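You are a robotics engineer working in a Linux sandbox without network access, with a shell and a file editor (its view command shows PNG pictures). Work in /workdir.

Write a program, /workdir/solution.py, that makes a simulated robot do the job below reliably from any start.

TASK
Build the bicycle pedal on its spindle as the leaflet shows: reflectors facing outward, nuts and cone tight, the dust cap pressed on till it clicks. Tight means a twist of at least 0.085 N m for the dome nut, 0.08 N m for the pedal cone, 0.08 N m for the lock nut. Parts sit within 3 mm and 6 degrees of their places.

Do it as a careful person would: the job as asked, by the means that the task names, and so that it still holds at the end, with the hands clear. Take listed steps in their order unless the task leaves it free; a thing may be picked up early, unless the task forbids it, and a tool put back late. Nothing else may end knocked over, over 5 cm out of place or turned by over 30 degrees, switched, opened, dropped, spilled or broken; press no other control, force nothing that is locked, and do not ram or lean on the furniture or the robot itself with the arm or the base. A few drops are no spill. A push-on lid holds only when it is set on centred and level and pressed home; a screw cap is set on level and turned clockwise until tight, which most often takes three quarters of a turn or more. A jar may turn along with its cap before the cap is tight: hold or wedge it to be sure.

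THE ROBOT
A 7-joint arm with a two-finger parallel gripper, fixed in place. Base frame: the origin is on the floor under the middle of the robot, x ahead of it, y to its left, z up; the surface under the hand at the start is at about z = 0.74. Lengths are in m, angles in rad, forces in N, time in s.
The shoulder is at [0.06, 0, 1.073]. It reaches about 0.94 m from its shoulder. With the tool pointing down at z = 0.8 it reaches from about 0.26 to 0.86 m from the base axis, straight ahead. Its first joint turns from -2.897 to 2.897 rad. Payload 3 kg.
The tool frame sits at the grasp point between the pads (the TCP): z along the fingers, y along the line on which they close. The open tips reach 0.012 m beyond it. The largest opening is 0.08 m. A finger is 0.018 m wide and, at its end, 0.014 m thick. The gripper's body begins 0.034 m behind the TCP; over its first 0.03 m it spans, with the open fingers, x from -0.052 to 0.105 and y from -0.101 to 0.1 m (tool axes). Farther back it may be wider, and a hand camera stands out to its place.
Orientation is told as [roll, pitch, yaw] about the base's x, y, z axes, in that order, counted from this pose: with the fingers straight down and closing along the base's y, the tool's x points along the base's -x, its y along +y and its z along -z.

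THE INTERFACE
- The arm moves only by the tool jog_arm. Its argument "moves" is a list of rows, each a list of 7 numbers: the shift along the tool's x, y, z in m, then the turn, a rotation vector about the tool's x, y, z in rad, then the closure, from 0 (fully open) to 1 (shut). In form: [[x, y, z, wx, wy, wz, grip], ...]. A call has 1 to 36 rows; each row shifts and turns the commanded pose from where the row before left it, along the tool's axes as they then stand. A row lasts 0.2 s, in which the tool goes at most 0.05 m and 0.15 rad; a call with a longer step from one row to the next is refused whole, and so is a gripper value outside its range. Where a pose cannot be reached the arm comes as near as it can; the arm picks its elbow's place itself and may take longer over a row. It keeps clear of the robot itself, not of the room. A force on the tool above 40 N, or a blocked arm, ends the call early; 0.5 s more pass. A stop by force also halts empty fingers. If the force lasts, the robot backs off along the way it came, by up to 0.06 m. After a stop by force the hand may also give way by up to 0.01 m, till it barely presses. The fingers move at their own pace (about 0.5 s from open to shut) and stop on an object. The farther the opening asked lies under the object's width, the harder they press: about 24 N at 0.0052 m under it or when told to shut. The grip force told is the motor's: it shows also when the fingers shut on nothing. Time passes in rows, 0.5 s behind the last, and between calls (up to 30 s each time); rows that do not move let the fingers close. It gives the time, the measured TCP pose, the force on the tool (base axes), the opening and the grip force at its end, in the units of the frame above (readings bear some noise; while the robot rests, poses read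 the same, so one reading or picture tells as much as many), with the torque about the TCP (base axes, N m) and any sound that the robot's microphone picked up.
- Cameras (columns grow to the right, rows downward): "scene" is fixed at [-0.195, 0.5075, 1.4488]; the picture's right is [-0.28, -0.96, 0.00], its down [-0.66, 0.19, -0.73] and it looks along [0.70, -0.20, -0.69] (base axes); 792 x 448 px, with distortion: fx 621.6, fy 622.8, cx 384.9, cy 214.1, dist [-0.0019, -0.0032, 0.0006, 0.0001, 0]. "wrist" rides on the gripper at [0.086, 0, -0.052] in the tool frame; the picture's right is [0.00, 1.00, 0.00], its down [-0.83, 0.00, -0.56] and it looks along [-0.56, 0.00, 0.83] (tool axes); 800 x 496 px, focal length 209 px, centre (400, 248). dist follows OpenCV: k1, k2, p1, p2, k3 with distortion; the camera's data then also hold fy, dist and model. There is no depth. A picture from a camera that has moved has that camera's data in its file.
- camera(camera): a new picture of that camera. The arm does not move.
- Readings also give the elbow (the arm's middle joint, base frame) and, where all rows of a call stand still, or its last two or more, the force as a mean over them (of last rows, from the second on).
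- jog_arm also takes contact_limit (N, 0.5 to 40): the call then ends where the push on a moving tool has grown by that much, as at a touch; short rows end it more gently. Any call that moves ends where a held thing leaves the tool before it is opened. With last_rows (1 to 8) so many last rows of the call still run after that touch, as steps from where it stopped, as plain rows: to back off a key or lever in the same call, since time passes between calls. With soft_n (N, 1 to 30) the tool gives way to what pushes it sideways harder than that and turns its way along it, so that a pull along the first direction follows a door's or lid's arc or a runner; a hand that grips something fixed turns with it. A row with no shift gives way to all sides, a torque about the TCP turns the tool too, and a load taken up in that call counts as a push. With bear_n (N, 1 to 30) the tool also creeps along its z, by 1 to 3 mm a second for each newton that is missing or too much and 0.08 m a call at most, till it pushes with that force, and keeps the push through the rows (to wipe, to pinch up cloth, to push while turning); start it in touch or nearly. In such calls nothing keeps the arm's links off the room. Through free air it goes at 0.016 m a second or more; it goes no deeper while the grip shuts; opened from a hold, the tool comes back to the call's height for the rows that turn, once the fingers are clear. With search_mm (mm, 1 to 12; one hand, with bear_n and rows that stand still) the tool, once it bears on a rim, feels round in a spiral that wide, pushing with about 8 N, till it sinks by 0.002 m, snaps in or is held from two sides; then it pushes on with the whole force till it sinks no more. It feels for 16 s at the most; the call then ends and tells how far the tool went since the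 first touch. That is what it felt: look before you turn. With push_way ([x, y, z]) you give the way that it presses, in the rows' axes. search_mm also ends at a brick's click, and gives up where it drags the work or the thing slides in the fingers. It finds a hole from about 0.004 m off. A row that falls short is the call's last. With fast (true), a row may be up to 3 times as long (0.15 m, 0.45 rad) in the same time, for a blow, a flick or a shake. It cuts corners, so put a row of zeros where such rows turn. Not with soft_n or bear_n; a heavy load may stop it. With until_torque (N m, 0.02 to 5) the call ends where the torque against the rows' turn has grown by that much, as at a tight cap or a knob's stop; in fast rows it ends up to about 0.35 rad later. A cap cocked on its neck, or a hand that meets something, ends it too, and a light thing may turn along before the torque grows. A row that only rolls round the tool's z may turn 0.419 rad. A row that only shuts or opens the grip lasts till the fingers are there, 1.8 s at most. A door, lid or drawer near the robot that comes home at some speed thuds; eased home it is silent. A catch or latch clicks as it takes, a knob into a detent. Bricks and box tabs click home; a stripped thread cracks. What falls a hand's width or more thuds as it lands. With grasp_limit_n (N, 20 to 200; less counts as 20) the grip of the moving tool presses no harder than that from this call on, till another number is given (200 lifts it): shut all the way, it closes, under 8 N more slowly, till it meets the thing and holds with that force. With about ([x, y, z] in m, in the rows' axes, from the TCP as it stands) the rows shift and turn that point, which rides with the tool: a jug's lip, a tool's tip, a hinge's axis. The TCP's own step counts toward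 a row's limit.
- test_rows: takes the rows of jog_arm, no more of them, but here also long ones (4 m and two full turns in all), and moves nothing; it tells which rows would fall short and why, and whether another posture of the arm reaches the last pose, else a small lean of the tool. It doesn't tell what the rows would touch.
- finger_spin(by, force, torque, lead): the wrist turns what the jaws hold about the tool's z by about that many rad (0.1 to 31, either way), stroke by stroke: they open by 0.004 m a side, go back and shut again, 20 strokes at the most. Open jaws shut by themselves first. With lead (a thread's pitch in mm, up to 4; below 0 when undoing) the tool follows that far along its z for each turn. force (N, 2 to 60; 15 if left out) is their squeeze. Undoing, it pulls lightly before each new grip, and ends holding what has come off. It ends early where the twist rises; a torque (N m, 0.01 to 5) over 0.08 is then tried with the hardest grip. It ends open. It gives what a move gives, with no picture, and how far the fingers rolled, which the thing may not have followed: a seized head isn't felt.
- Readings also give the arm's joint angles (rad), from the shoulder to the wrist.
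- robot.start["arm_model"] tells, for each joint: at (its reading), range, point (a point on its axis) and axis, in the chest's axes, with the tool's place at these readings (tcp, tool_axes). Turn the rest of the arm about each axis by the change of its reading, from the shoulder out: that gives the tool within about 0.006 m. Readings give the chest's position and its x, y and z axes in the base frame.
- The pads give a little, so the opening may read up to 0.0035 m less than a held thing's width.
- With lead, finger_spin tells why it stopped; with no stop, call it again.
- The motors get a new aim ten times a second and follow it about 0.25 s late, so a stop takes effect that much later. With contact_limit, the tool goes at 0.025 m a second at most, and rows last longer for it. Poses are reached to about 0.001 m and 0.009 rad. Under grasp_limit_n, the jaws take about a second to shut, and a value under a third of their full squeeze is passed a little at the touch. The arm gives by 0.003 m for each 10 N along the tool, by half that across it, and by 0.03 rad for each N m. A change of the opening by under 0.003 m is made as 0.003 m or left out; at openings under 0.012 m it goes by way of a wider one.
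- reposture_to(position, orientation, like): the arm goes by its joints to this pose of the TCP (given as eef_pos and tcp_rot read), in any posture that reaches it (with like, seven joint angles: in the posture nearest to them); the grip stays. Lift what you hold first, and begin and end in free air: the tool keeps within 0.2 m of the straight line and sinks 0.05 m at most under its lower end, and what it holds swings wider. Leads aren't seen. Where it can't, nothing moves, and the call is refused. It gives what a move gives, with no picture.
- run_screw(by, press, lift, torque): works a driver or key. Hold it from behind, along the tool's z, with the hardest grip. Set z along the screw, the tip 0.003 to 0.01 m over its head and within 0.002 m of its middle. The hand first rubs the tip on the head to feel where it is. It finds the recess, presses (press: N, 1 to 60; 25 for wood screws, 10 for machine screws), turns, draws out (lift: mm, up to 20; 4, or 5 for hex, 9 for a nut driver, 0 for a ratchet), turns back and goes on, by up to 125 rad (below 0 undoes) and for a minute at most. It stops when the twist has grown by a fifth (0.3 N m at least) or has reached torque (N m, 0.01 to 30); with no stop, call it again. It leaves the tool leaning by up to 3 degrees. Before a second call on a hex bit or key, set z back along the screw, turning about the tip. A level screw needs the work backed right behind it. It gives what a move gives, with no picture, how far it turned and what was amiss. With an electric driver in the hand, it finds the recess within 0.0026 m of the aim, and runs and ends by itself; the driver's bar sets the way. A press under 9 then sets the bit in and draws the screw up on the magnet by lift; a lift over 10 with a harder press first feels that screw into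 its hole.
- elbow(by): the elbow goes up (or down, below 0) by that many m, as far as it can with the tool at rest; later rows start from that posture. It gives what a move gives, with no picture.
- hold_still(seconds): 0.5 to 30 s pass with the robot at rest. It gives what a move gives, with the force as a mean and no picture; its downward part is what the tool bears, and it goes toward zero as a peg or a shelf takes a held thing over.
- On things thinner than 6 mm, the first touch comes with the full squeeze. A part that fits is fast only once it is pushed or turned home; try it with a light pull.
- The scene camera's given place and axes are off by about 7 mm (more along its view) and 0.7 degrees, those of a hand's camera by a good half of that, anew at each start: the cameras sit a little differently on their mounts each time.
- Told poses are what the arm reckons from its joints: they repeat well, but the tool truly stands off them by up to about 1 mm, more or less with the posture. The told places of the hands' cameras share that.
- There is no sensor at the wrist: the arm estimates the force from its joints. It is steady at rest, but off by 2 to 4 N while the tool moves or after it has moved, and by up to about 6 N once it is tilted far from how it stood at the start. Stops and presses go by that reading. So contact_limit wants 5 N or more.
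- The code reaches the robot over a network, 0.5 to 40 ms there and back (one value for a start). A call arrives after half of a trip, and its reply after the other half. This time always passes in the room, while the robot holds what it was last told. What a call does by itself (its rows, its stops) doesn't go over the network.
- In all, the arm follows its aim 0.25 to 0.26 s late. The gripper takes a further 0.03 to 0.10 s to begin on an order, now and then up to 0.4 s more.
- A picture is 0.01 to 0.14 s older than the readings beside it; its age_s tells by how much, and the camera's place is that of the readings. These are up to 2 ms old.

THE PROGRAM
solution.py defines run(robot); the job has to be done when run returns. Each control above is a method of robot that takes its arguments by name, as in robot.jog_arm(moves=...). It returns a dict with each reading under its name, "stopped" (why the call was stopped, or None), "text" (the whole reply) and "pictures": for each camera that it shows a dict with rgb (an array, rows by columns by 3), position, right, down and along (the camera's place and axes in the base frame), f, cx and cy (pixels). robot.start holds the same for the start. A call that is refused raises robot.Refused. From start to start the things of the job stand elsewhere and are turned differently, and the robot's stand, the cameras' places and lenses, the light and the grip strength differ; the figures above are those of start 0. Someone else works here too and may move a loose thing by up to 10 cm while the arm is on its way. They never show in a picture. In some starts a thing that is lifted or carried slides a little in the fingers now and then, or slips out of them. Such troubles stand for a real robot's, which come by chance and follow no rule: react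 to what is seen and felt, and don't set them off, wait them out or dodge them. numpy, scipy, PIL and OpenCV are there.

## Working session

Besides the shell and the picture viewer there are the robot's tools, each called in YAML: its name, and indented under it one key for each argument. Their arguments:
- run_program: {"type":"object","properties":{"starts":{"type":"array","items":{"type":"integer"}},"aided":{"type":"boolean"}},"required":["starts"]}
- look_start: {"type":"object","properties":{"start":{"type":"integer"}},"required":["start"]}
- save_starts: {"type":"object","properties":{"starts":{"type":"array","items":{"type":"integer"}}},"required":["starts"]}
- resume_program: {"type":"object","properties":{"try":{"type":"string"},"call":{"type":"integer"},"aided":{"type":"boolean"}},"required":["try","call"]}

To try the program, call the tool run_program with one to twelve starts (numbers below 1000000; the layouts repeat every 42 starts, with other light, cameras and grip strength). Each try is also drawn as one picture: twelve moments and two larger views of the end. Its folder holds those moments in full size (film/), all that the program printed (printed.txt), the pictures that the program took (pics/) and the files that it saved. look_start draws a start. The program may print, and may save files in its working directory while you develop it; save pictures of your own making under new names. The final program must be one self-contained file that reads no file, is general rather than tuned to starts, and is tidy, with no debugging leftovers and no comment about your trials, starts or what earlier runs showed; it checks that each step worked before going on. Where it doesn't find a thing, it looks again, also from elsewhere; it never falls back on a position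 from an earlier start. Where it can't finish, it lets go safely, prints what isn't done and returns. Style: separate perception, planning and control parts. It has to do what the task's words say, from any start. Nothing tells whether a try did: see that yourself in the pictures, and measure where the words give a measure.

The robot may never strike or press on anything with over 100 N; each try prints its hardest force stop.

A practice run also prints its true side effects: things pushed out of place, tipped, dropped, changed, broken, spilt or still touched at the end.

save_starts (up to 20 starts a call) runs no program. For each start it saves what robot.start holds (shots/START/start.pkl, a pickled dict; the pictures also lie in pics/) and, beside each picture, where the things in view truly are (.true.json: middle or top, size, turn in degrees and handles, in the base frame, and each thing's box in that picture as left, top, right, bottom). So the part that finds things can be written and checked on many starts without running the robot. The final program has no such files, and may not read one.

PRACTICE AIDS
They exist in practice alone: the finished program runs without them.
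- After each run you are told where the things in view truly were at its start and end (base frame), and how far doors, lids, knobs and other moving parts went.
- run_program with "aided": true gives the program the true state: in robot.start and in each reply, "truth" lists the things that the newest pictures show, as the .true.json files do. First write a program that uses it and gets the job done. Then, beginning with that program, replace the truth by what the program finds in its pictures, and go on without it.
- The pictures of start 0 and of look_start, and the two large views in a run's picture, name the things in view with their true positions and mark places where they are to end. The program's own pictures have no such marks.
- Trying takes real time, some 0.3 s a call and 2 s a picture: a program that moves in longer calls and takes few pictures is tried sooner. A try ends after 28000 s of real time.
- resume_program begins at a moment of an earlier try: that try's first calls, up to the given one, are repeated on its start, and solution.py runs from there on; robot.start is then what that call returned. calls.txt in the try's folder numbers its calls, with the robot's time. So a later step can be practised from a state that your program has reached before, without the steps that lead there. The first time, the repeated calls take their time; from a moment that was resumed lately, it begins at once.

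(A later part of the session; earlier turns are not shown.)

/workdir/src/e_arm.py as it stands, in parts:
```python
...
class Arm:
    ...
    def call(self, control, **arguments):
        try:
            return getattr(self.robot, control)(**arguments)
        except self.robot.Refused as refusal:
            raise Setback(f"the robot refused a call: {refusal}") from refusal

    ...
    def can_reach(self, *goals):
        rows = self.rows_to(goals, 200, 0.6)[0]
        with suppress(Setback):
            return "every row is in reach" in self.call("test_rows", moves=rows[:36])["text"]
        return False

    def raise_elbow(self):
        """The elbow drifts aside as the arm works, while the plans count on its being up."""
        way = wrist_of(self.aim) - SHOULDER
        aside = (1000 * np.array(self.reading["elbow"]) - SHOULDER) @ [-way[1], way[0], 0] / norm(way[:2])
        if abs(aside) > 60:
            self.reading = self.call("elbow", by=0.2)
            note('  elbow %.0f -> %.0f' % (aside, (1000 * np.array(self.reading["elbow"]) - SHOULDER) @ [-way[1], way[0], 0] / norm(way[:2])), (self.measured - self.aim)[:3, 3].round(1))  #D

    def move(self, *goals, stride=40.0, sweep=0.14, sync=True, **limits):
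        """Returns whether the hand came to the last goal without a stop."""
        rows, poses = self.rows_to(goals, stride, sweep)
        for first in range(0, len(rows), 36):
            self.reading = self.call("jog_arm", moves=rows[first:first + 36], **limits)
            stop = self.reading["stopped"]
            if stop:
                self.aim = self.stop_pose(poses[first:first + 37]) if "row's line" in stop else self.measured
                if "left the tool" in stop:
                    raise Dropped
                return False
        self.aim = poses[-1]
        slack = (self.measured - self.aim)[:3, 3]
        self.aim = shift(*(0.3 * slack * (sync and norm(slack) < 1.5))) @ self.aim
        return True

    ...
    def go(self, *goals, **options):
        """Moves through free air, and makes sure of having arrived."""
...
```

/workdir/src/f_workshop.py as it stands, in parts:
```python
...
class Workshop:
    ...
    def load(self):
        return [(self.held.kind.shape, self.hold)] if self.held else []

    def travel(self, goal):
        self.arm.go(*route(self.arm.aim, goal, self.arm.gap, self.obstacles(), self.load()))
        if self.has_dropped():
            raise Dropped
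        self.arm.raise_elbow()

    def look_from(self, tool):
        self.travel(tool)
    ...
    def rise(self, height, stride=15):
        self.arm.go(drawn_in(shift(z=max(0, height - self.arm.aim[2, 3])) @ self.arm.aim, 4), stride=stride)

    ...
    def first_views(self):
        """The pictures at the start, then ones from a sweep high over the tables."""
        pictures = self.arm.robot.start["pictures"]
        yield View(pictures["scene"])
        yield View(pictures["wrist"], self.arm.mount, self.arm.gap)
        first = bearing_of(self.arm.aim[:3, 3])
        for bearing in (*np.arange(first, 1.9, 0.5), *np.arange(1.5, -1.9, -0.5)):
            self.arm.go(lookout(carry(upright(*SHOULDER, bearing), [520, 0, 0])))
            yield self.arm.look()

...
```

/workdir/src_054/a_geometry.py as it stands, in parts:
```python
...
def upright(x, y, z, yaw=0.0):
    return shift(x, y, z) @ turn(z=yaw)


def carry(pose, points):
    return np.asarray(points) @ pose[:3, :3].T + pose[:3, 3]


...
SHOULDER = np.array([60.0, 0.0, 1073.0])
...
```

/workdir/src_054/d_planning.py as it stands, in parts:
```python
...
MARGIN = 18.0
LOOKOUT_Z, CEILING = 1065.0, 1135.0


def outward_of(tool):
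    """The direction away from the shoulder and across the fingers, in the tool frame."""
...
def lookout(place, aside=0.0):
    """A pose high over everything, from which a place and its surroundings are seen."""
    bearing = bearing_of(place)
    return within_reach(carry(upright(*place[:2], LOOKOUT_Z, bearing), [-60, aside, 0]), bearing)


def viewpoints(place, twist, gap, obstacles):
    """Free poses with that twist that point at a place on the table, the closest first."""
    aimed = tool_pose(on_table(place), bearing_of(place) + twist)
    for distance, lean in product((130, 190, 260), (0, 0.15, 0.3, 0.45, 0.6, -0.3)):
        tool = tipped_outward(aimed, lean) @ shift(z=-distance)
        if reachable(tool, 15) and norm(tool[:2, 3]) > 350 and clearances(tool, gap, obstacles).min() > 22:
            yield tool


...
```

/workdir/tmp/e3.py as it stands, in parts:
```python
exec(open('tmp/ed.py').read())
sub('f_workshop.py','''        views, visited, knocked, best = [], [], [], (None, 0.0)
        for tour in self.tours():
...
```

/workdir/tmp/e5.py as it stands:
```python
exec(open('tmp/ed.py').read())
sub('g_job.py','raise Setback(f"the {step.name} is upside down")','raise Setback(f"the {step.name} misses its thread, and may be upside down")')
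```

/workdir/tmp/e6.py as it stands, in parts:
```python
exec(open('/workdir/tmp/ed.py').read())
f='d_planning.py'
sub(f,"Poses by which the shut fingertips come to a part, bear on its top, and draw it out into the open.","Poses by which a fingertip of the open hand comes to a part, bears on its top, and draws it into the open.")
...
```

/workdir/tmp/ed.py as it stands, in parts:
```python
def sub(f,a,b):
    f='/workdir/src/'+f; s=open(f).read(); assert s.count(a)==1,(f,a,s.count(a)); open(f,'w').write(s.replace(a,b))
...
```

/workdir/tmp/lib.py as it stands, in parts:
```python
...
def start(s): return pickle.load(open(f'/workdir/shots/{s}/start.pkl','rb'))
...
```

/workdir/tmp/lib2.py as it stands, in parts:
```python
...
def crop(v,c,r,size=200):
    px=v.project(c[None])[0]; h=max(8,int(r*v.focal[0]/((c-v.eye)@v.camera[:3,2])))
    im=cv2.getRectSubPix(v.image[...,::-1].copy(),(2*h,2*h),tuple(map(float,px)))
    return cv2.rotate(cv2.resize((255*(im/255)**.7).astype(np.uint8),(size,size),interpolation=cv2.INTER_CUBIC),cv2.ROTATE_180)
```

View /workdir/tmp/m1.png

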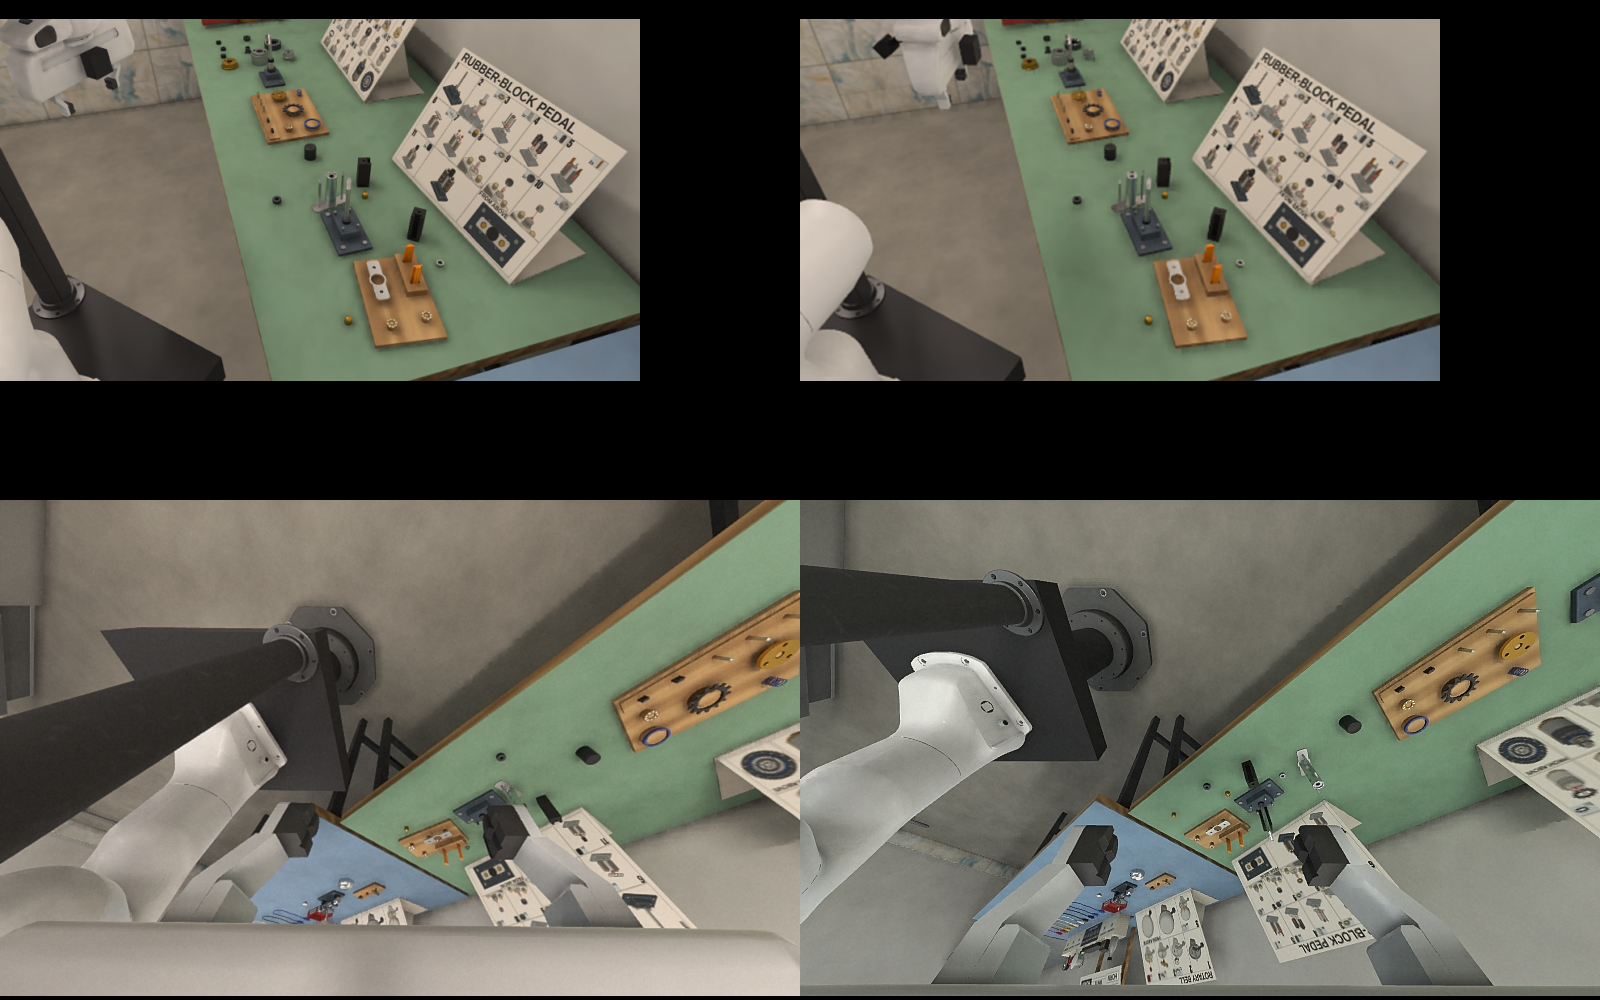

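```bash
cd /workdir && python3 - <<'P'
import pickle,numpy as np
def hit(s,cam,u,v,z):
    p=s['pictures'][cam]; d=np.array(p['along'])+np.array(p['right'])*(u-p['cx'])/p['f']+np.array(p['down'])*(v-p['cy'])/p['f']; o=np.array(p['position']); return (o+d*(z-o[2])/d[2]).round(3)
s=pickle.load(open('shots/1097/start.pkl','rb')); print(hit(s,'wrist',290,152,.745), s['pictures']['wrist']['position'])
s=pickle.load(open('shots/2004/start.pkl','rb')); print(hit(s,'wrist',212,102,.745), s['pictures']['wrist']['position'])
P
for r in 027_start8 033_start24 034_start31 035_start33 042_start89; do echo $r; grep "robot's body" runs/$r/log.txt | head -3 | cut -c1-330; done
python3 - <<'P'
from PIL import Image
m=Image.new('RGB',(1600,1488))
for i,n in enumerate([1,2,5,23,29,36,40,13,2003,41,34,43]):
    m.paste(Image.open(f'/workdir/shots/{n}/pics/000_wrist.png').convert('RGB').resize((533,330)),(533*(i%3),330*(i//3)))
m.crop((0,0,1600,1320)).save('/workdir/tmp/m1.png')
P
```

```text
[-0.178  0.174  0.745] [-0.2414  0.3565  1.1216]
[-0.173  0.166  0.745] [-0.1671  0.4777  1.1687]
027_start8
43 r5 test_rows {'moves': 15} would fall short: row 15 (row 15: the arm would meet the robot's body; short by 0.002 m and 0.07 rad; no clear posture reaches the last pose from here; it does with the tool turned by [0.07, 0.052, 0.244] rad about the base axes)
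033_start24
154 r495 jog_arm {'moves': 18} t352 [291.9 140.9 904.6] [-0.003, 0.002, 0.548] F[-1.0, -0.1, -0.6] M[-0.27, -0.02, 0.09] g10.0/0 q-1.10 {'out of reach, approached as far as the arm can': "row 17 (row 17: the arm would meet the robot's body; short by 0.034 m and 0.0 rad)"}
155 r496 jog_arm {'moves': 2} t352 [292.  140.9 904.6] [-0.003, 0.002, 0.548] F[-0.9, 0.0, -0.6] M[-0.27, -0.01, 0.09] g10.0/0 q-1.10 {'out of reach, approached as far as the arm can': "row 1 (row 1: the arm would meet the robot's body; short by 0.035 m and 0.0 rad)"}
156 r496 jog_arm {'moves': 2} t353 [292.  140.9 904.6] [-0.003, 0.002, 0.548] F[-1.0, 0.0, -0.6] M[-0.28, -0.01, 0.07] g10.0/0 q-1.10 {'out of reach, approached as far as the arm can': "row 1 (row 1: the arm would meet the robot's body; short by 0.035 m and 0.0 rad)"}
034_start31
227 r707 test_rows {'moves': 2} would fall short: row 2 (row 2: the arm would meet the robot's body; short by 0.044 m and 0.0 rad; another posture of the arm reaches the last pose)
228 r707 test_rows {'moves': 4} would fall short: row 1, 2, 3, 4 (row 1: the arm would meet the robot's body; short by 0.003 m and 0.471 rad; another posture of the arm reaches the last pose)
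229 r707 test_rows {'moves': 3} would fall short: row 1, 2, 3 (row 1: the arm would meet the robot's body; short by 0.008 m and 0.489 rad; another posture of the arm reaches the last pose)
035_start33
435 r976 test_rows {'moves': 16} would fall short: row 15, 16 (row 15: the arm would meet the robot's body; short by 0.031 m and 0.017 rad; no clear posture reaches the last pose from here; it does with the tool turned by [-0.244, 0.105, 0.0] rad about the base axes)
042_start89
493 r1175 test_rows {'moves': 16} would fall short: row 14, 15, 16 (row 14: the arm would meet the robot's body; short by 0.005 m and 0.349 rad; another posture of the arm reaches the last pose)
501 r1183 test_rows {'moves': 16} would fall short: row 14, 15, 16 (row 14: the arm would meet the robot's body; short by 0.005 m and 0.349 rad; another posture of the arm reaches the last pose)
510 r1192 test_rows {'moves': 13} would fall short: row 11, 12, 13 (row 11: the arm would meet the robot's body; short by 0.005 m and 0.332 rad; another posture of the arm reaches the last pose)
```

View /workdir/tmp/m1.png

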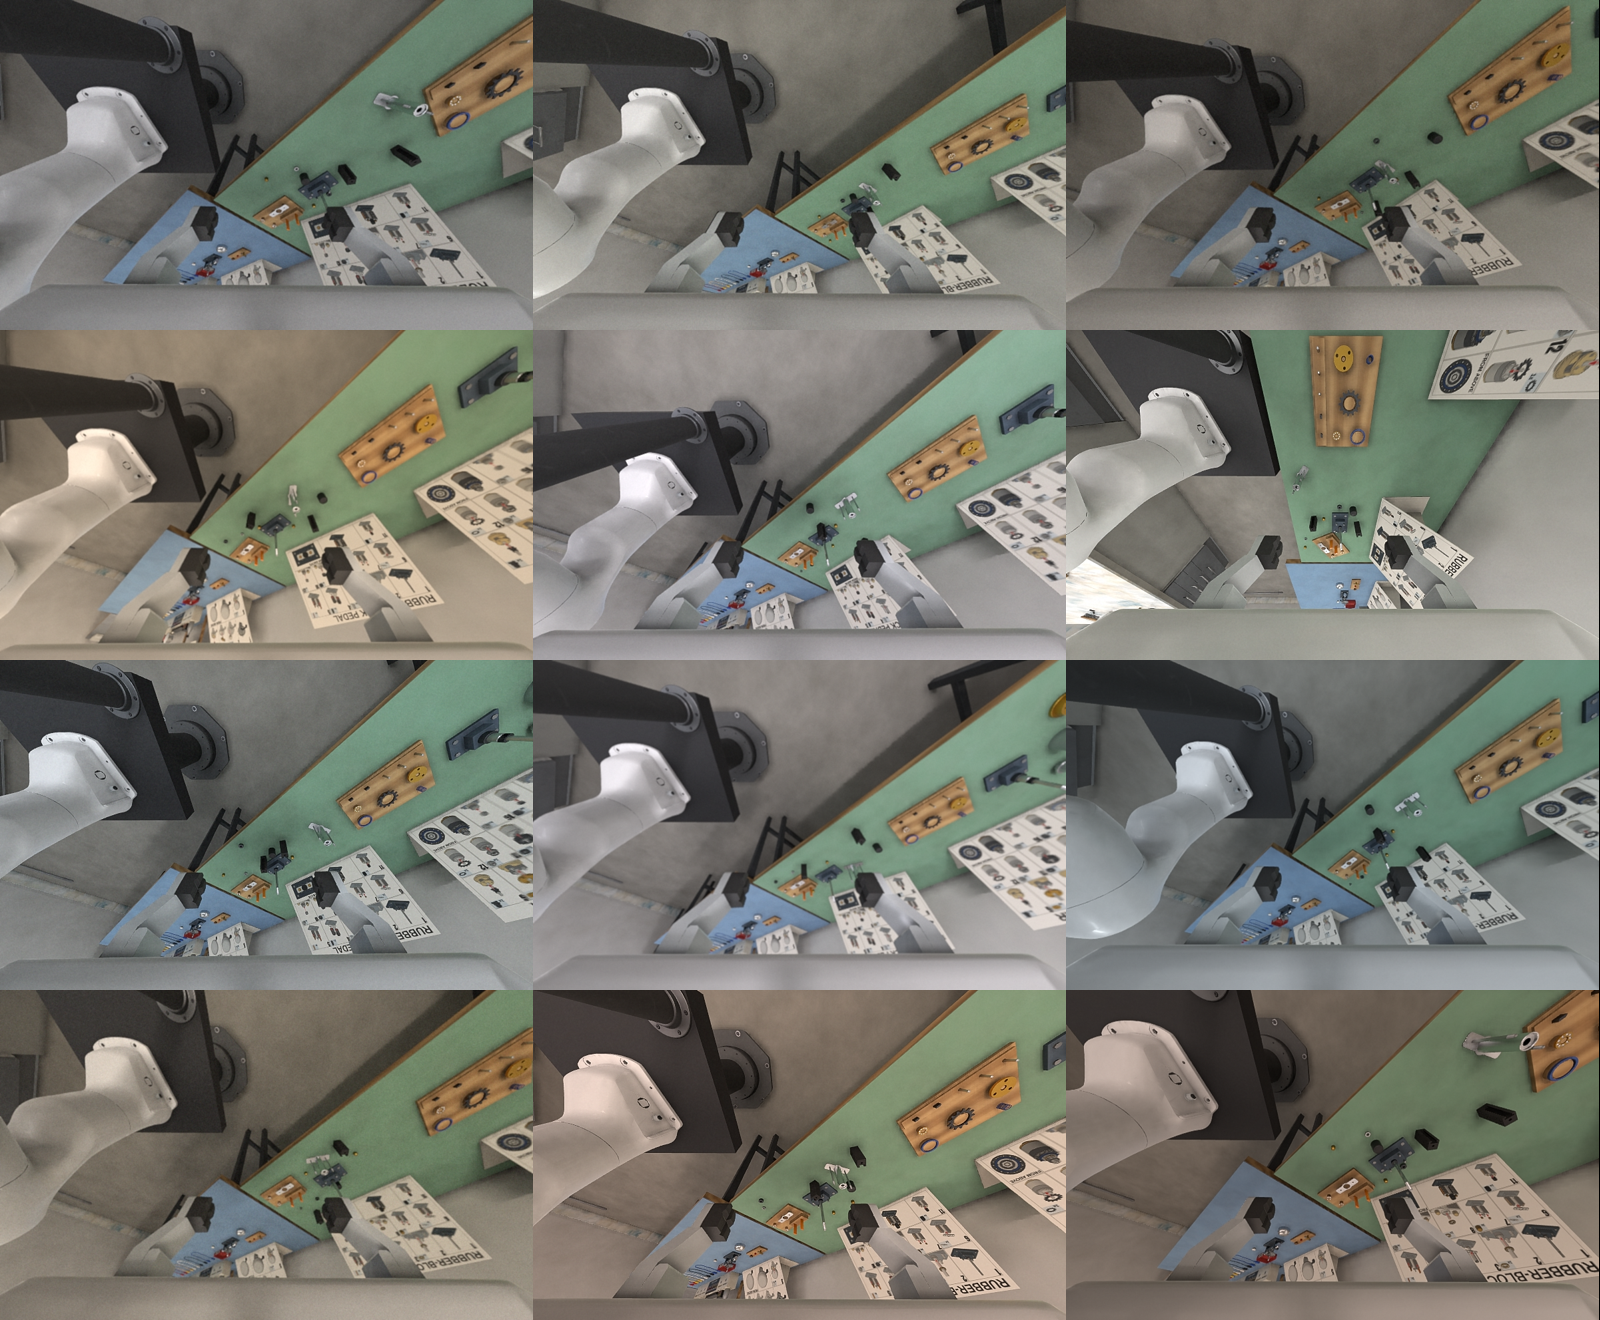

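```bash
cd /workdir && cat > solution.py <<'P'
import numpy as np
def show(t,d):
    print(t, {k:d.get(k) for k in ('eef_pos','tcp_rot','joint angles','elbow','stopped','time')}, d['text'][-300:] if 'eef_pos' not in d else '')
def run(robot):
    s=robot.start; show('start',s)
    for name,rows in dict(up=[[0,0,-.1,0,0,0,0]],out=[[0,.15,0,0,0,0,0]],fwd=[[-.2,0,0,0,0,0,0]],diag=[[-.3,.2,0,0,0,0,0]],turn=[[0,0,0,0,0,-1.1,0]],both=[[-.3,.2,0,0,0,-1.1,0]]).items():
        print(name, robot.test_rows(moves=rows)['text'][:300])
    b=float(np.arctan2(s['eef_pos'][1],s['eef_pos'][0])); b=float(np.clip(b,-1.2,1.2))
    try:
        d=robot.reposture_to(position=[.06+.48*np.cos(b),.48*np.sin(b),1.1],orientation=[0,0,b],like=[b,-.2,0,2.2,0,1.16,0]); show('rep',d); print(d['text'])
    except robot.Refused as e: print('refused',e)
P
```

```text
(no output)
```

run_program:
  starts: [1097,99]
  aided: true

```text
start 1097: the program ran to its end; ended at 0 s after 7 calls; force stops 0; side effects: none; picture: runs/057_start1097/film.png
truly, at the start (base frame, m): pedal ball race middle [0.387, 0.395, 0.762], turned -54.0 degrees; pedal ball race middle [0.433, 0.438, 0.762], turned -54.0 degrees; pedal frame middle [0.152, 0.633, 0.782], turned -123.0 degrees; rubber tread middle [0.186, 0.729, 0.774], turned 30.0 degrees; pedal reflector middle [0.362, 0.535, 0.779], turned 126.0 degrees; rubber tread middle [0.347, 0.627, 0.774], turned -85.0 degrees; pedal reflector middle [0.392, 0.495, 0.779], turned -54.0 degrees; end plate middle [0.33, 0.468, 0.764], turned -54.0 degrees; dome nut middle [0.316, 0.377, 0.747], turned -152.0 degrees; dome nut middle [0.209, 0.689, 0.747], turned -92.0 degrees; pedal cone middle [0.045, 0.581, 0.745], turned -76.0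 degrees; lock nut middle [0.416, 0.578, 0.744], turned -73.0 degrees; dust cap middle [0.03, 0.761, 0.757], turned -51.0 degrees
truly, at the end (base frame, m): pedal ball race middle [0.387, 0.395, 0.762], turned -54.0 degrees; pedal ball race middle [0.433, 0.438, 0.762], turned -54.0 degrees; pedal frame middle [0.152, 0.633, 0.782], turned -123.0 degrees; rubber tread middle [0.186, 0.729, 0.774], turned 30.0 degrees; pedal reflector middle [0.362, 0.535, 0.779], turned 126.0 degrees; rubber tread middle [0.347, 0.627, 0.774], turned -85.0 degrees; pedal reflector middle [0.392, 0.495, 0.779], turned -54.0 degrees; end plate middle [0.33, 0.468, 0.764], turned -54.0 degrees; dome nut middle [0.316, 0.377, 0.747], turned -152.0 degrees; dome nut middle [0.209, 0.689, 0.747], turned -92.0 degrees; pedal cone middle [0.045, 0.581, 0.745], turned -76.0 degrees; lock nut middle [0.416, 0.578, 0.744], turned -73.0 degrees; dust cap middle [0.03, 0.761, 0.757], turned -51.0 degrees
start {'eef_pos': [-0.1545, 0.3561, 1.0695], 'tcp_rot': [0.0, 0.0, 0.0], 'joint angles': [1.007, -0.744, 0.97, 2.449, 0.63, 1.243, 1.597], 'elbow': [-0.0931, -0.1149, 1.3369], 'stopped': None, 'time': 0.0} 
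up every row is in reach
out every row is in reach
fwd would fall short: row 1 (row 1: the arm would meet the robot's body; short by 0.09 m and 0.0 rad; another posture of the arm reaches the last pose)
diag would fall short: row 1 (row 1: the arm would meet the robot's body; short by 0.27 m and 0.0 rad; another posture of the arm reaches the last pose)
turn every row is in reach
both would fall short: row 1 (row 1: the arm would meet the robot's body; short by 0.27 m and 0.82 rad; another posture of the arm reaches the last pose)
refused it found no way there; nothing moved

start 99: the program ran to its end; ended at 2 s after 7 calls; force stops 0; side effects: none; picture: runs/057_start99/film.png
truly, at the start (base frame, m): pedal ball race middle [0.358, -0.565, 0.762], turned -131.0 degrees; pedal ball race middle [0.41, -0.601, 0.762], turned -131.0 degrees; pedal frame middle [0.71, -0.362, 0.782], turned -157.0 degrees; rubber tread middle [0.633, -0.549, 0.774], turned -155.0 degrees; pedal reflector middle [0.489, -0.511, 0.779], turned 49.0 degrees; rubber tread middle [0.629, -0.208, 0.774], turned -112.0 degrees; pedal reflector middle [0.457, -0.548, 0.779], turned -131.0 degrees; end plate middle [0.418, -0.494, 0.764], turned -131.0 degrees; dome nut middle [0.653, -0.429, 0.747], turned -80.0 degrees; dome nut middle [0.631, -0.347, 0.747], turned 9.0 degrees; pedal cone middle [0.284, -0.45, 0.745], turned -22.0 degrees; lock nut middle [0.555, -0.454, 0.744], turned -26.0 degrees; dust cap middle [0.557, -0.294, 0.757], turned -5.0 degrees; pedal parts board middle [0.42, -0.537, 0.753], turned -131.0 degrees
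truly, at the end (base frame, m): pedal ball race middle [0.358, -0.565, 0.762], turned -131.0 degrees; pedal ball race middle [0.41, -0.601, 0.762], turned -131.0 degrees; pedal frame middle [0.71, -0.362, 0.782], turned -157.0 degrees; rubber tread middle [0.633, -0.549, 0.774], turned -155.0 degrees; pedal reflector middle [0.489, -0.511, 0.779], turned 49.0 degrees; rubber tread middle [0.629, -0.208, 0.774], turned -112.0 degrees; pedal reflector middle [0.457, -0.548, 0.779], turned -131.0 degrees; end plate middle [0.418, -0.494, 0.764], turned -131.0 degrees; dome nut middle [0.653, -0.429, 0.747], turned -80.0 degrees; dome nut middle [0.631, -0.347, 0.747], turned 9.0 degrees; pedal cone middle [0.284, -0.45, 0.745], turned -22.0 degrees; lock nut middle [0.555, -0.454, 0.744], turned -26.0 degrees; dust cap middle [0.557, -0.294, 0.757], turned -5.0 degrees; pedal parts board middle [0.42, -0.537, 0.753], turned -131.0 degrees
start {'eef_pos': [0.3394, -0.3465, 1.0458], 'tcp_rot': [0.0, 0.0, -0.002], 'joint angles': [0.175, -0.52, -0.995, 2.417, -0.492, 1.08, -0.506], 'elbow': [-0.0439, -0.0891, 1.3689], 'stopped': None, 'time': 0.0} 
up every row is in reach
out every row is in reach
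fwd every row is in reach
diag every row is in reach
turn every row is in reach
both every row is in reach
rep {'eef_pos': [0.3961, -0.3429, 1.1], 'tcp_rot': [-0.001, -0.002, -0.798], 'joint angles': [-0.764, -0.225, -0.028, 2.244, -0.009, 1.119, 0.01], 'elbow': [0.066, -0.009, 1.399], 'stopped': None, 'time': 2.4} 
time: 2.4
eef_pos: [0.3961, -0.3429, 1.1]
tcp_rot: [-0.001, -0.002, -0.798]
wrist_force: [0.9, -2.5, 0.9]
moment: [0.22, 0.07, 0.1]
finger_gap: 0.08
grasp_force: 0.0
joint angles: [-0.764, -0.225, -0.028, 2.244, -0.009, 1.119, 0.01]
elbow: [0.066, -0.009, 1.399]
chest position: [-0.0, -0.0, 1.073]
chest axes: [[1.0, 0.0, 0.0], [0.0, 1.0, 0.0], [0.0, 0.0, 1.0]]
```

```bash
cd /workdir && cat > solution.py <<'P'
import numpy as np
from PIL import Image
def run(robot):
    k=0
    for pos,ori in (([.45,-.1,1.2],[0,0.5,2.9]),([.45,-.1,1.2],[0,-0.6,2.9]),([.5,-.15,1.25],[0,-1.1,2.7]),([.5,.3,1.25],[0,-1.0,3.0])):
        try:
            d=robot.reposture_to(position=pos,orientation=ori); print(d['joint angles'])
            p=robot.camera(camera='wrist')['pictures']['wrist']; Image.fromarray(p['rgb']).save(f'pole{k}.png'); print(k,{a:np.round(p[a],3).tolist() for a in ('position','right','down','along','f','cx','cy')}); k+=1
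        except robot.Refused as e: print('refused',e)
P
```

```text
(no output)
```

run_program:
  starts: [2016]
  aided: true

```text
start 2016: the program ran to its end; ended at 12 s after 8 calls; force stops 0; side effects: none; picture: runs/058_start2016/film.png
truly, at the start (base frame, m): pedal ball race middle [0.576, 0.184, 0.762], turned -47.0 degrees; pedal ball race middle [0.617, 0.233, 0.762], turned -47.0 degrees; pedal frame middle [0.304, 0.305, 0.782], turned -97.0 degrees; rubber tread middle [0.329, 0.385, 0.774], turned -30.0 degrees; pedal reflector middle [0.534, 0.32, 0.779], turned 133.0 degrees; rubber tread middle [0.261, 0.429, 0.774], turned 140.0 degrees; pedal reflector middle [0.568, 0.284, 0.779], turned -47.0 degrees; end plate middle [0.511, 0.25, 0.764], turned -47.0 degrees; dome nut middle [0.454, 0.433, 0.747], turned 7.0 degrees; dome nut middle [0.729, 0.427, 0.747], turned -67.0 degrees; pedal cone middle [0.488, 0.102, 0.745], turned -85.0 degrees; lock nut middle [0.425, 0.303, 0.744], turned -33.0 degrees; dust cap middle [0.346, 0.456, 0.757], turned 115.0 degrees
truly, at the end (base frame, m): pedal ball race middle [0.576, 0.184, 0.762], turned -47.0 degrees; pedal ball race middle [0.617, 0.233, 0.762], turned -47.0 degrees; pedal frame middle [0.304, 0.305, 0.782], turned -97.0 degrees; rubber tread middle [0.329, 0.385, 0.774], turned -30.0 degrees; pedal reflector middle [0.534, 0.32, 0.779], turned 133.0 degrees; rubber tread middle [0.261, 0.429, 0.774], turned 140.0 degrees; pedal reflector middle [0.568, 0.284, 0.779], turned -47.0 degrees; end plate middle [0.511, 0.25, 0.764], turned -47.0 degrees; dome nut middle [0.454, 0.433, 0.747], turned 7.0 degrees; dome nut middle [0.729, 0.427, 0.747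], turned -67.0 degrees; pedal cone middle [0.488, 0.102, 0.745], turned -85.0 degrees; lock nut middle [0.425, 0.303, 0.744], turned -33.0 degrees; dust cap middle [0.346, 0.456, 0.757], turned 115.0 degrees
[0.646, -1.038, -0.646, 2.545, -0.824, 1.121, -2.532]
0 {'position': [0.499, -0.111, 1.287], 'right': [-0.239, -0.971, 0.002], 'down': [-0.966, 0.238, 0.101], 'along': [-0.098, 0.022, -0.995], 'f': 209.0, 'cx': 400.0, 'cy': 248.0}
[0.492, -0.119, -0.698, 1.805, -0.047, 2.023, -3.086]
1 {'position': [0.547, -0.124, 1.195], 'right': [-0.239, -0.971, 0.003], 'down': [-0.356, 0.091, 0.93], 'along': [-0.903, 0.221, -0.368], 'f': 209.0, 'cx': 400.0, 'cy': 248.0}
[-0.339, 0.548, -0.065, 0.92, 0.161, 2.773, -3.0]
2 {'position': [0.577, -0.186, 1.197], 'right': [-0.428, -0.904, -0.0], 'down': [0.115, -0.055, 0.992], 'along': [-0.896, 0.425, 0.127], 'f': 209.0, 'cx': 400.0, 'cy': 248.0}
[0.328, 0.543, 0.045, 0.958, 0.675, 2.45, -2.274]
3 {'position': [0.59, 0.286, 1.206], 'right': [-0.144, -0.99, 0.0], 'down': [0.026, -0.003, 1.0], 'along': [-0.989, 0.144, 0.026], 'f': 209.0, 'cx': 400.0, 'cy': 248.0}
```

```bash
cd /workdir && python3 - <<'P'
from PIL import Image
m=Image.new('RGB',(1600,992))
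for i in range(4): m.paste(Image.open(f'runs/058_start2016/pole{i}.png'),(800*(i%2),496*(i//2)))
m.save('tmp/m1.png')
P
```

```text
(no output)
```

View /workdir/tmp/m1.png

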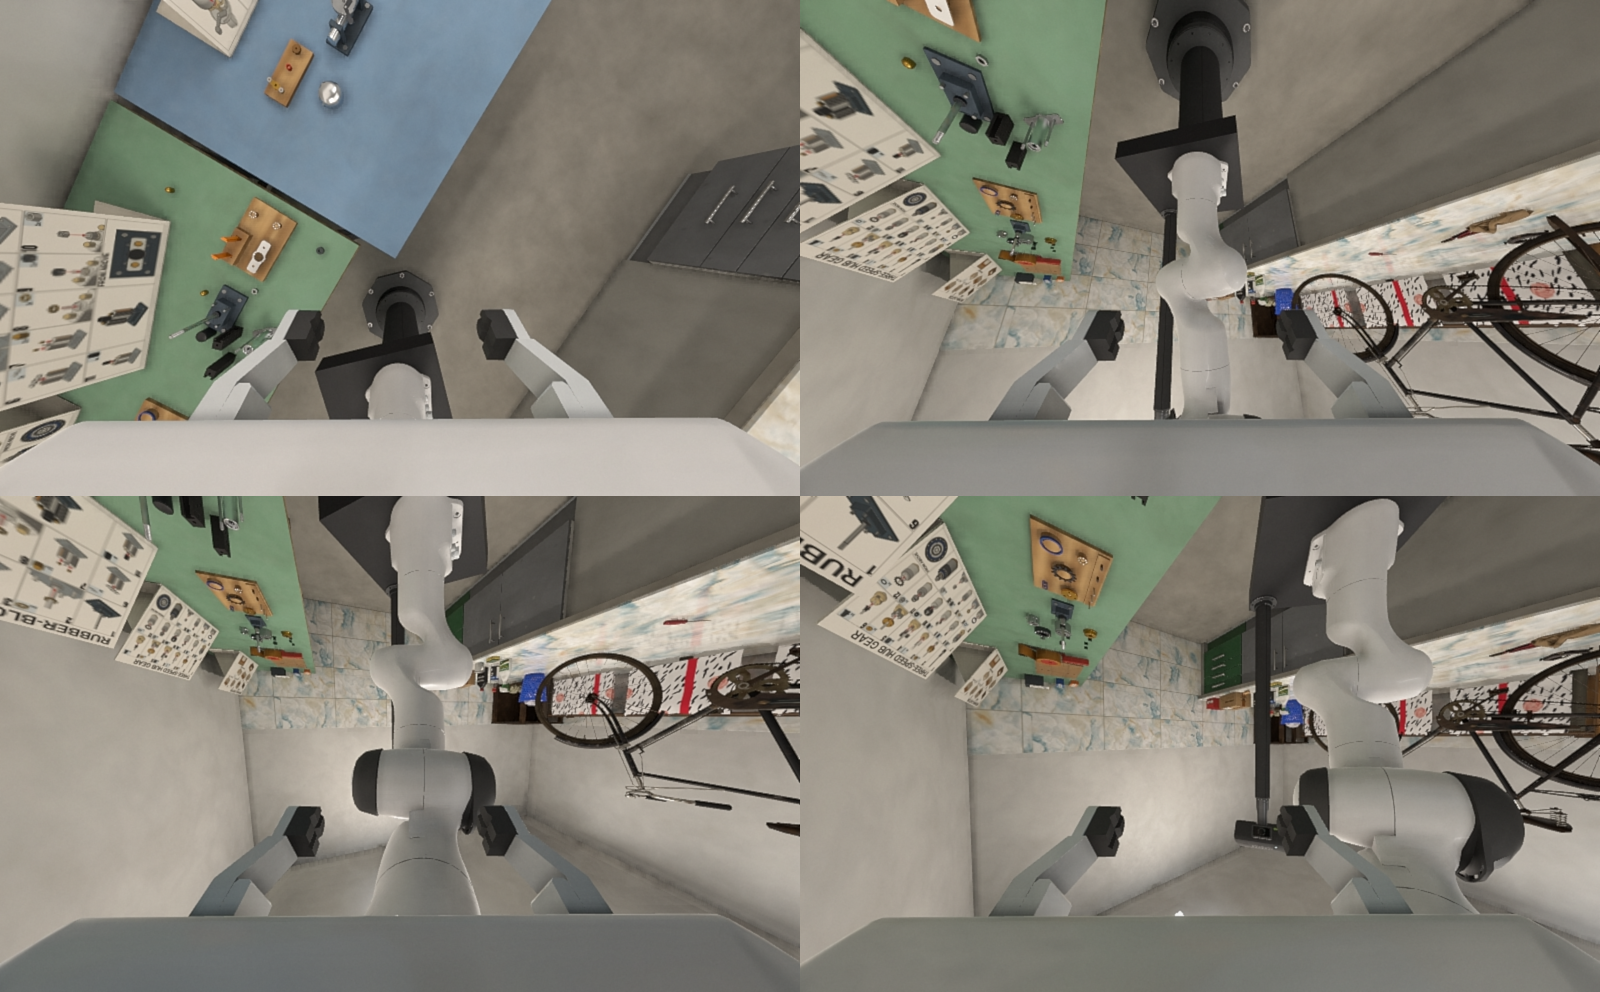

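```bash
cd /workdir && cat > solution.py <<'P'
import numpy as np
def run(robot):
    for a,r,z,p,like in ((3.0,.45,1.15,0,[2,-.3,1,2.2,0,1.2,0]),(3.0,.5,1.5,-.7,[2,-.3,1,1.4,0,1.2,0]),(3.0,.3,1.83,-1.5,[2,-.2,1,.6,0,1.2,0]),(2.0,.3,1.83,-1.5,[1.5,-.2,.5,.6,0,1.2,0]),(1.0,.3,1.83,-1.5,[1,-.2,0,.6,0,1.2,0]),(1.0,.5,1.5,-.7,[1,-.2,0,1.4,0,1.2,0]),(1.0,.45,1.15,0,[1,-.3,0,2.2,0,1.2,0])):
        try:
            d=robot.reposture_to(position=[.06+r*np.cos(a),r*np.sin(a),z],orientation=[0,p,a],like=like); print(a,z,{k:d.get(k) for k in ('eef_pos','tcp_rot','joint angles','elbow','stopped','time')})
        except robot.Refused as e: print('refused',a,z,e)
P
```

```text
(no output)
```

run_program:
  starts: [1097]
  aided: true

```text
start 1097: the program ran to its end; ended at 14 s after 7 calls; force stops 0; side effects: none; picture: runs/059_start1097/film.png
truly, at the start (base frame, m): pedal ball race middle [0.387, 0.395, 0.762], turned -54.0 degrees; pedal ball race middle [0.433, 0.438, 0.762], turned -54.0 degrees; pedal frame middle [0.152, 0.633, 0.782], turned -123.0 degrees; rubber tread middle [0.186, 0.729, 0.774], turned 30.0 degrees; pedal reflector middle [0.362, 0.535, 0.779], turned 126.0 degrees; rubber tread middle [0.347, 0.627, 0.774], turned -85.0 degrees; pedal reflector middle [0.392, 0.495, 0.779], turned -54.0 degrees; end plate middle [0.33, 0.468, 0.764], turned -54.0 degrees; dome nut middle [0.316, 0.377, 0.747], turned -152.0 degrees; dome nut middle [0.209, 0.689, 0.747], turned -92.0 degrees; pedal cone middle [0.045, 0.581, 0.745], turned -76.0 degrees; lock nut middle [0.416, 0.578, 0.744], turned -73.0 degrees; dust cap middle [0.03, 0.761, 0.757], turned -51.0 degrees
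truly, at the end (base frame, m): pedal ball race middle [0.387, 0.395, 0.762], turned -54.0 degrees; pedal ball race middle [0.433, 0.438, 0.762], turned -54.0 degrees; pedal frame middle [0.152, 0.633, 0.782], turned -123.0 degrees; rubber tread middle [0.186, 0.729, 0.774], turned 30.0 degrees; pedal reflector middle [0.362, 0.535, 0.779], turned 126.0 degrees; rubber tread middle [0.347, 0.627, 0.774], turned -85.0 degrees; pedal reflector middle [0.392, 0.495, 0.779], turned -54.0 degrees; end plate middle [0.33, 0.468, 0.764], turned -54.0 degrees; dome nut middle [0.316, 0.377, 0.747], turned -152.0 degrees; dome nut middle [0.209, 0.689, 0.747], turned -92.0 degrees; pedal cone middle [0.045, 0.581, 0.745], turned -76.0 degrees; lock nut middle [0.416, 0.578, 0.744], turned -73.0 degrees; dust cap middle [0.03, 0.761, 0.757], turned -51.0 degrees; pedal parts board middle [0.372, 0.462, 0.753], turned -54.0 degrees
3.0 1.15 {'eef_pos': [-0.3851, 0.0635, 1.15], 'tcp_rot': [0.0, 0.0, 3.005], 'joint angles': [2.152, -0.476, 0.721, 2.22, 0.319, 1.307, -0.278], 'elbow': [0.0641, -0.1048, 1.382], 'stopped': None, 'time': 3.2}
3.0 1.5 {'eef_pos': [-0.4352, 0.071, 1.5002], 'tcp_rot': [0.0, -0.698, 2.998], 'joint angles': [2.217, -0.445, 0.508, 1.585, 0.382, 1.264, -0.229], 'elbow': [0.071, -0.0809, 1.389], 'stopped': None, 'time': 5.0}
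3.0 1.83 {'eef_pos': [-0.2372, 0.0429, 1.8302], 'tcp_rot': [0.021, -1.496, 2.979], 'joint angles': [2.225, -0.471, 0.211, 1.007, 0.654, 1.147, -0.241], 'elbow': [0.0899, -0.0673, 1.3911], 'stopped': None, 'time': 6.6}
2.0 1.83 {'eef_pos': [-0.0645, 0.2728, 1.8297], 'tcp_rot': [0.028, -1.497, 1.976], 'joint angles': [1.52, -0.459, 0.14, 1.035, 0.414, 1.082, -0.162], 'elbow': [0.0449, -0.066, 1.3928], 'stopped': None, 'time': 8.5}
1.0 1.83 {'eef_pos': [0.2222, 0.252, 1.8301], 'tcp_rot': [0.05, -1.501, 0.953], 'joint angles': [0.572, -0.456, 0.127, 1.038, 0.367, 1.07, -0.143], 'elbow': [-0.001, -0.0271, 1.3931], 'stopped': None, 'time': 10.8}
1.0 1.5 {'eef_pos': [0.3302, 0.4206, 1.4996], 'tcp_rot': [-0.005, -0.7, 1.004], 'joint angles': [0.967, -0.368, 0.024, 1.604, 0.012, 1.206, -0.01], 'elbow': [0.0381, -0.0291, 1.3979], 'stopped': None, 'time': 12.4}
1.0 1.15 {'eef_pos': [0.3028, 0.3786, 1.1501], 'tcp_rot': [-0.002, 0.0, 1.0], 'joint angles': [0.963, -0.344, 0.033, 2.232, 0.01, 1.253, -0.009], 'elbow': [0.041, -0.022, 1.3981], 'stopped': None, 'time': 14.1}
```

```bash
cd /workdir && cat > tmp/e1.py <<'P'
exec(open('tmp/ed.py').read())
sub('e_arm.py','''    def move(self, *goals, stride=40.0''','''    def come_to_front(self):
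        """Changes to the usual posture; by way of the top of the robot's mast if the arm is hooked behind that."""
        for hops in (OVER_THE_MAST[-1:], OVER_THE_MAST):
            with suppress(Setback):
                for bearing, radius, height, pitch in hops:
                    place = carry(upright(*SHOULDER[:2], height, bearing), [radius, 0, 0])
                    self.reading = self.call("reposture_to", position=list(map(float, place / 1000)),
                                             orientation=[0.0, pitch, bearing],
                                             like=[0.75 * bearing, -0.4, 0.25 * bearing, 1.6, 0.0, 1.2, 0.0])
                break
        self.aim = self.measured

    def move(self, *goals, stride=40.0''')
sub('d_planning.py','''LOOKOUT_Z, CEILING = 1065.0, 1135.0
''','''LOOKOUT_Z, CEILING = 1065.0, 1135.0
OVER_THE_MAST = [(3.0, 450, 1150, 0.0), (3.0, 500, 1500, -0.7), (3.0, 300, 1830, -1.5), (2.0, 300, 1830, -1.5),
                 (1.0, 300, 1830, -1.5), (1.0, 500, 1500, -0.7), (1.0, 450, 1150, 0.0)]  # bearing, radius, z, pitch
''')
sub('d_planning.py','''def viewpoints(place''','''def sweep_lookout(bearing):
    return lookout(carry(upright(*SHOULDER, bearing), [520, 0, 0]))


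def viewpoints(place''')
sub('f_workshop.py','''self.arm.go(lookout(carry(upright(*SHOULDER, bearing), [520, 0, 0])))''','''self.arm.go(sweep_lookout(bearing))''')
sub('f_workshop.py','''        self.arm.raise_elbow()
        self.rise(LOOKOUT_Z)
''','''        if not self.arm.can_reach(sweep_lookout(0.8)):
            self.arm.come_to_front()
        self.arm.raise_elbow()
        self.rise(LOOKOUT_Z)
''')
P
python3 tmp/e1.py; sh mk.sh; sed -i 's/^STOP=99/STOP=0/' solution.py; grep -n "INJECTED\|SETBACK" runs/054_start1101/log.txt | cut -c1-150
```

```text
96:# SETBACK the part has left the fingers [  6. 704. 860.]
179:# SETBACK the hand does not come down to the part [-93. 813. 769.]
204:# SETBACK the hand does not come down to the part [-72. 794. 769.]
226:# SETBACK the hand does not come down to the part [-93. 812. 769.]
286:# SETBACK the hand does not come down to the part [-111.  816.  768.]
312:# SETBACK the hand does not come down to the part [-85. 801. 767.]
394:# SETBACK the hand does not come down to the part [-115.  812.  768.]
421:# SETBACK the hand does not come down to the part [-88. 798. 776.]
505:# SETBACK the hand does not come down to the part [-109.  820.  770.]
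530:# SETBACK the hand does not come down to the part [-85. 800. 769.]
```

run_program:
  starts: [1097,29,99]
  aided: true

```text
start 1097: the program ran to its end; ended at 91 s after 51 calls; force stops 0; side effects: none; picture: runs/060_start1097/film.png
truly, at the start (base frame, m): pedal ball race middle [0.387, 0.395, 0.762], turned -54.0 degrees; pedal ball race middle [0.433, 0.438, 0.762], turned -54.0 degrees; pedal frame middle [0.152, 0.633, 0.782], turned -123.0 degrees; rubber tread middle [0.186, 0.729, 0.774], turned 30.0 degrees; pedal reflector middle [0.362, 0.535, 0.779], turned 126.0 degrees; rubber tread middle [0.347, 0.627, 0.774], turned -85.0 degrees; pedal reflector middle [0.392, 0.495, 0.779], turned -54.0 degrees; end plate middle [0.33, 0.468, 0.764], turned -54.0 degrees; dome nut middle [0.316, 0.377, 0.747], turned -152.0 degrees; dome nut middle [0.209, 0.689, 0.747], turned -92.0 degrees; pedal cone middle [0.045, 0.581, 0.745], turned -76.0 degrees; lock nut middle [0.416, 0.578, 0.744], turned -73.0 degrees; dust cap middle [0.03, 0.761, 0.757], turned -51.0 degrees
truly, at the end (base frame, m): pedal ball race middle [0.387, 0.395, 0.762], turned -54.0 degrees; pedal ball race middle [0.433, 0.438, 0.762], turned -54.0 degrees; pedal frame middle [0.062, 0.649, 0.782], turned -75.0 degrees; rubber tread middle [0.186, 0.729, 0.774], turned 30.0 degrees; pedal reflector middle [0.362, 0.535, 0.779], turned 126.0 degrees; rubber tread middle [0.347, 0.627, 0.774], turned -85.0 degrees; pedal reflector middle [0.392, 0.495, 0.779], turned -54.0 degrees; end plate middle [0.33, 0.468, 0.764], turned -54.0 degrees; dome nut middle [0.316, 0.377, 0.747], turned -152.0 degrees; dome nut middle [0.209, 0.689,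 0.747], turned -92.0 degrees; pedal cone middle [0.045, 0.581, 0.745], turned -76.0 degrees; lock nut middle [0.416, 0.578, 0.744], turned -73.0 degrees; dust cap middle [0.03, 0.761, 0.757], turned -51.0 degrees; hub ball race middle [-0.067, 0.824, 0.762], turned -45.0 degrees; snap ring middle [-0.02, 0.866, 0.762], turned -45.0 degrees; sprocket middle [-0.101, 0.904, 0.762], turned -35.0 degrees
Stopped: practice stop.
Not done: the lower ball race is not fitted; the frame is not fitted; the tread is not fitted; the tread is not fitted; the reflector is not fitted; the reflector is not fitted; the end plate is not fitted; the dome nut is not fitted; the dome nut is not fitted; the upper ball race is not fitted; the cone is not fitted; the lock nut is not fitted; the dust cap is not fitted.

start 29: the program ran to its end; ended at 137 s after 84 calls; force stops 0; side effects: none; picture: runs/060_start29/film.png
truly, at the start (base frame, m): pedal ball race middle [0.466, 0.392, 0.762], turned -39.0 degrees; pedal ball race middle [0.5, 0.445, 0.762], turned -39.0 degrees; pedal frame middle [0.094, 0.639, 0.782], turned -46.0 degrees; rubber tread middle [0.222, 0.555, 0.774], turned 145.0 degrees; pedal reflector middle [0.407, 0.521, 0.779], turned 141.0 degrees; rubber tread middle [0.322, 0.765, 0.774], turned 161.0 degrees; pedal reflector middle [0.446, 0.489, 0.779], turned -39.0 degrees; end plate middle [0.393, 0.448, 0.764], turned -39.0 degrees; dome nut middle [0.358, 0.624, 0.747], turned -146.0 degrees; dome nut middle [0.221, 0.619, 0.747], turned -42.0 degrees; pedal cone middle [0.524, 0.53, 0.745], turned -21.0 degrees; lock nut middle [0.594, 0.472, 0.744], turned 134.0 degrees; dust cap middle [0.117, 0.505, 0.757], turned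 43.0 degrees
truly, at the end (base frame, m): pedal ball race middle [0.466, 0.392, 0.762], turned -39.0 degrees; pedal ball race middle [0.5, 0.445, 0.762], turned -39.0 degrees; pedal frame middle [0.094, 0.639, 0.782], turned -46.0 degrees; rubber tread middle [0.176, 0.71, 0.774], turned 171.0 degrees; pedal reflector middle [0.407, 0.521, 0.779], turned 141.0 degrees; rubber tread middle [0.371, 0.32, 0.774], turned 136.0 degrees; pedal reflector middle [0.446, 0.489, 0.779], turned -39.0 degrees; end plate middle [0.393, 0.448, 0.764], turned -39.0 degrees; dome nut middle [0.358, 0.624, 0.747], turned -146.0 degrees; dome nut middle [0.23, 0.4, 0.747], turned -4.0 degrees; pedal cone middle [0.524, 0.53, 0.745], turned -21.0 degrees; lock nut middle [0.594, 0.472, 0.744], turned 134.0 degrees; dust cap middle [0.117, 0.505, 0.757], turned 43.0 degrees; pedal parts board middle [0.436, 0.453, 0.753], turned -39.0 degrees
Stopped: practice stop.
Not done: the lower ball race is not fitted; the frame is not fitted; the tread is not fitted; the tread is not fitted; the reflector is not fitted; the reflector is not fitted; the end plate is not fitted; the dome nut is not fitted; the dome nut is not fitted; the upper ball race is not fitted; the cone is not fitted; the lock nut is not fitted; the dust cap is not fitted.

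start 99: the program ran to its end; ended at 112 s after 62 calls; force stops 0; side effects: none; picture: runs/060_start99/film.png
truly, at the start (base frame, m): pedal ball race middle [0.358, -0.565, 0.762], turned -131.0 degrees; pedal ball race middle [0.41, -0.601, 0.762], turned -131.0 degrees; pedal frame middle [0.71, -0.362, 0.782], turned -157.0 degrees; rubber tread middle [0.633, -0.549, 0.774], turned -155.0 degrees; pedal reflector middle [0.489, -0.511, 0.779], turned 49.0 degrees; rubber tread middle [0.629, -0.208, 0.774], turned -112.0 degrees; pedal reflector middle [0.457, -0.548, 0.779], turned -131.0 degrees; end plate middle [0.418, -0.494, 0.764], turned -131.0 degrees; dome nut middle [0.653, -0.429, 0.747], turned -80.0 degrees; dome nut middle [0.631, -0.347, 0.747], turned 9.0 degrees; pedal cone middle [0.284, -0.45, 0.745], turned -22.0 degrees; lock nut middle [0.555, -0.454, 0.744], turned -26.0 degrees; dust cap middle [0.557, -0.294, 0.757], turned -5.0 degrees; pedal parts board middle [0.42, -0.537, 0.753], turned -131.0 degrees
truly, at the end (base frame, m): pedal ball race middle [0.358, -0.565, 0.762], turned -131.0 degrees; pedal ball race middle [0.41, -0.601, 0.762], turned -131.0 degrees; pedal frame middle [0.71, -0.362, 0.782], turned -157.0 degrees; rubber tread middle [0.633, -0.549, 0.774], turned -155.0 degrees; pedal reflector middle [0.489, -0.511, 0.779], turned 49.0 degrees; rubber tread middle [0.629, -0.208, 0.774], turned -112.0 degrees; pedal reflector middle [0.457, -0.548, 0.779], turned -131.0 degrees; end plate middle [0.418, -0.494, 0.764], turned -131.0 degrees; dome nut middle [0.653, -0.429, 0.747], turned -80.0 degrees; dome nut middle [0.631, -0.347, 0.747], turned 9.0 degrees; pedal cone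 middle [0.284, -0.45, 0.745], turned -22.0 degrees; lock nut middle [0.347, -0.434, 0.744], turned 33.0 degrees; dust cap middle [0.63, -0.3, 0.757], turned 42.0 degrees; pedal parts board middle [0.42, -0.537, 0.753], turned -131.0 degrees
Stopped: practice stop.
Not done: the lower ball race is not fitted; the frame is not fitted; the tread is not fitted; the tread is not fitted; the reflector is not fitted; the reflector is not fitted; the end plate is not fitted; the dome nut is not fitted; the dome nut is not fitted; the upper ball race is not fitted; the cone is not fitted; the lock nut is not fitted; the dust cap is not fitted.
```

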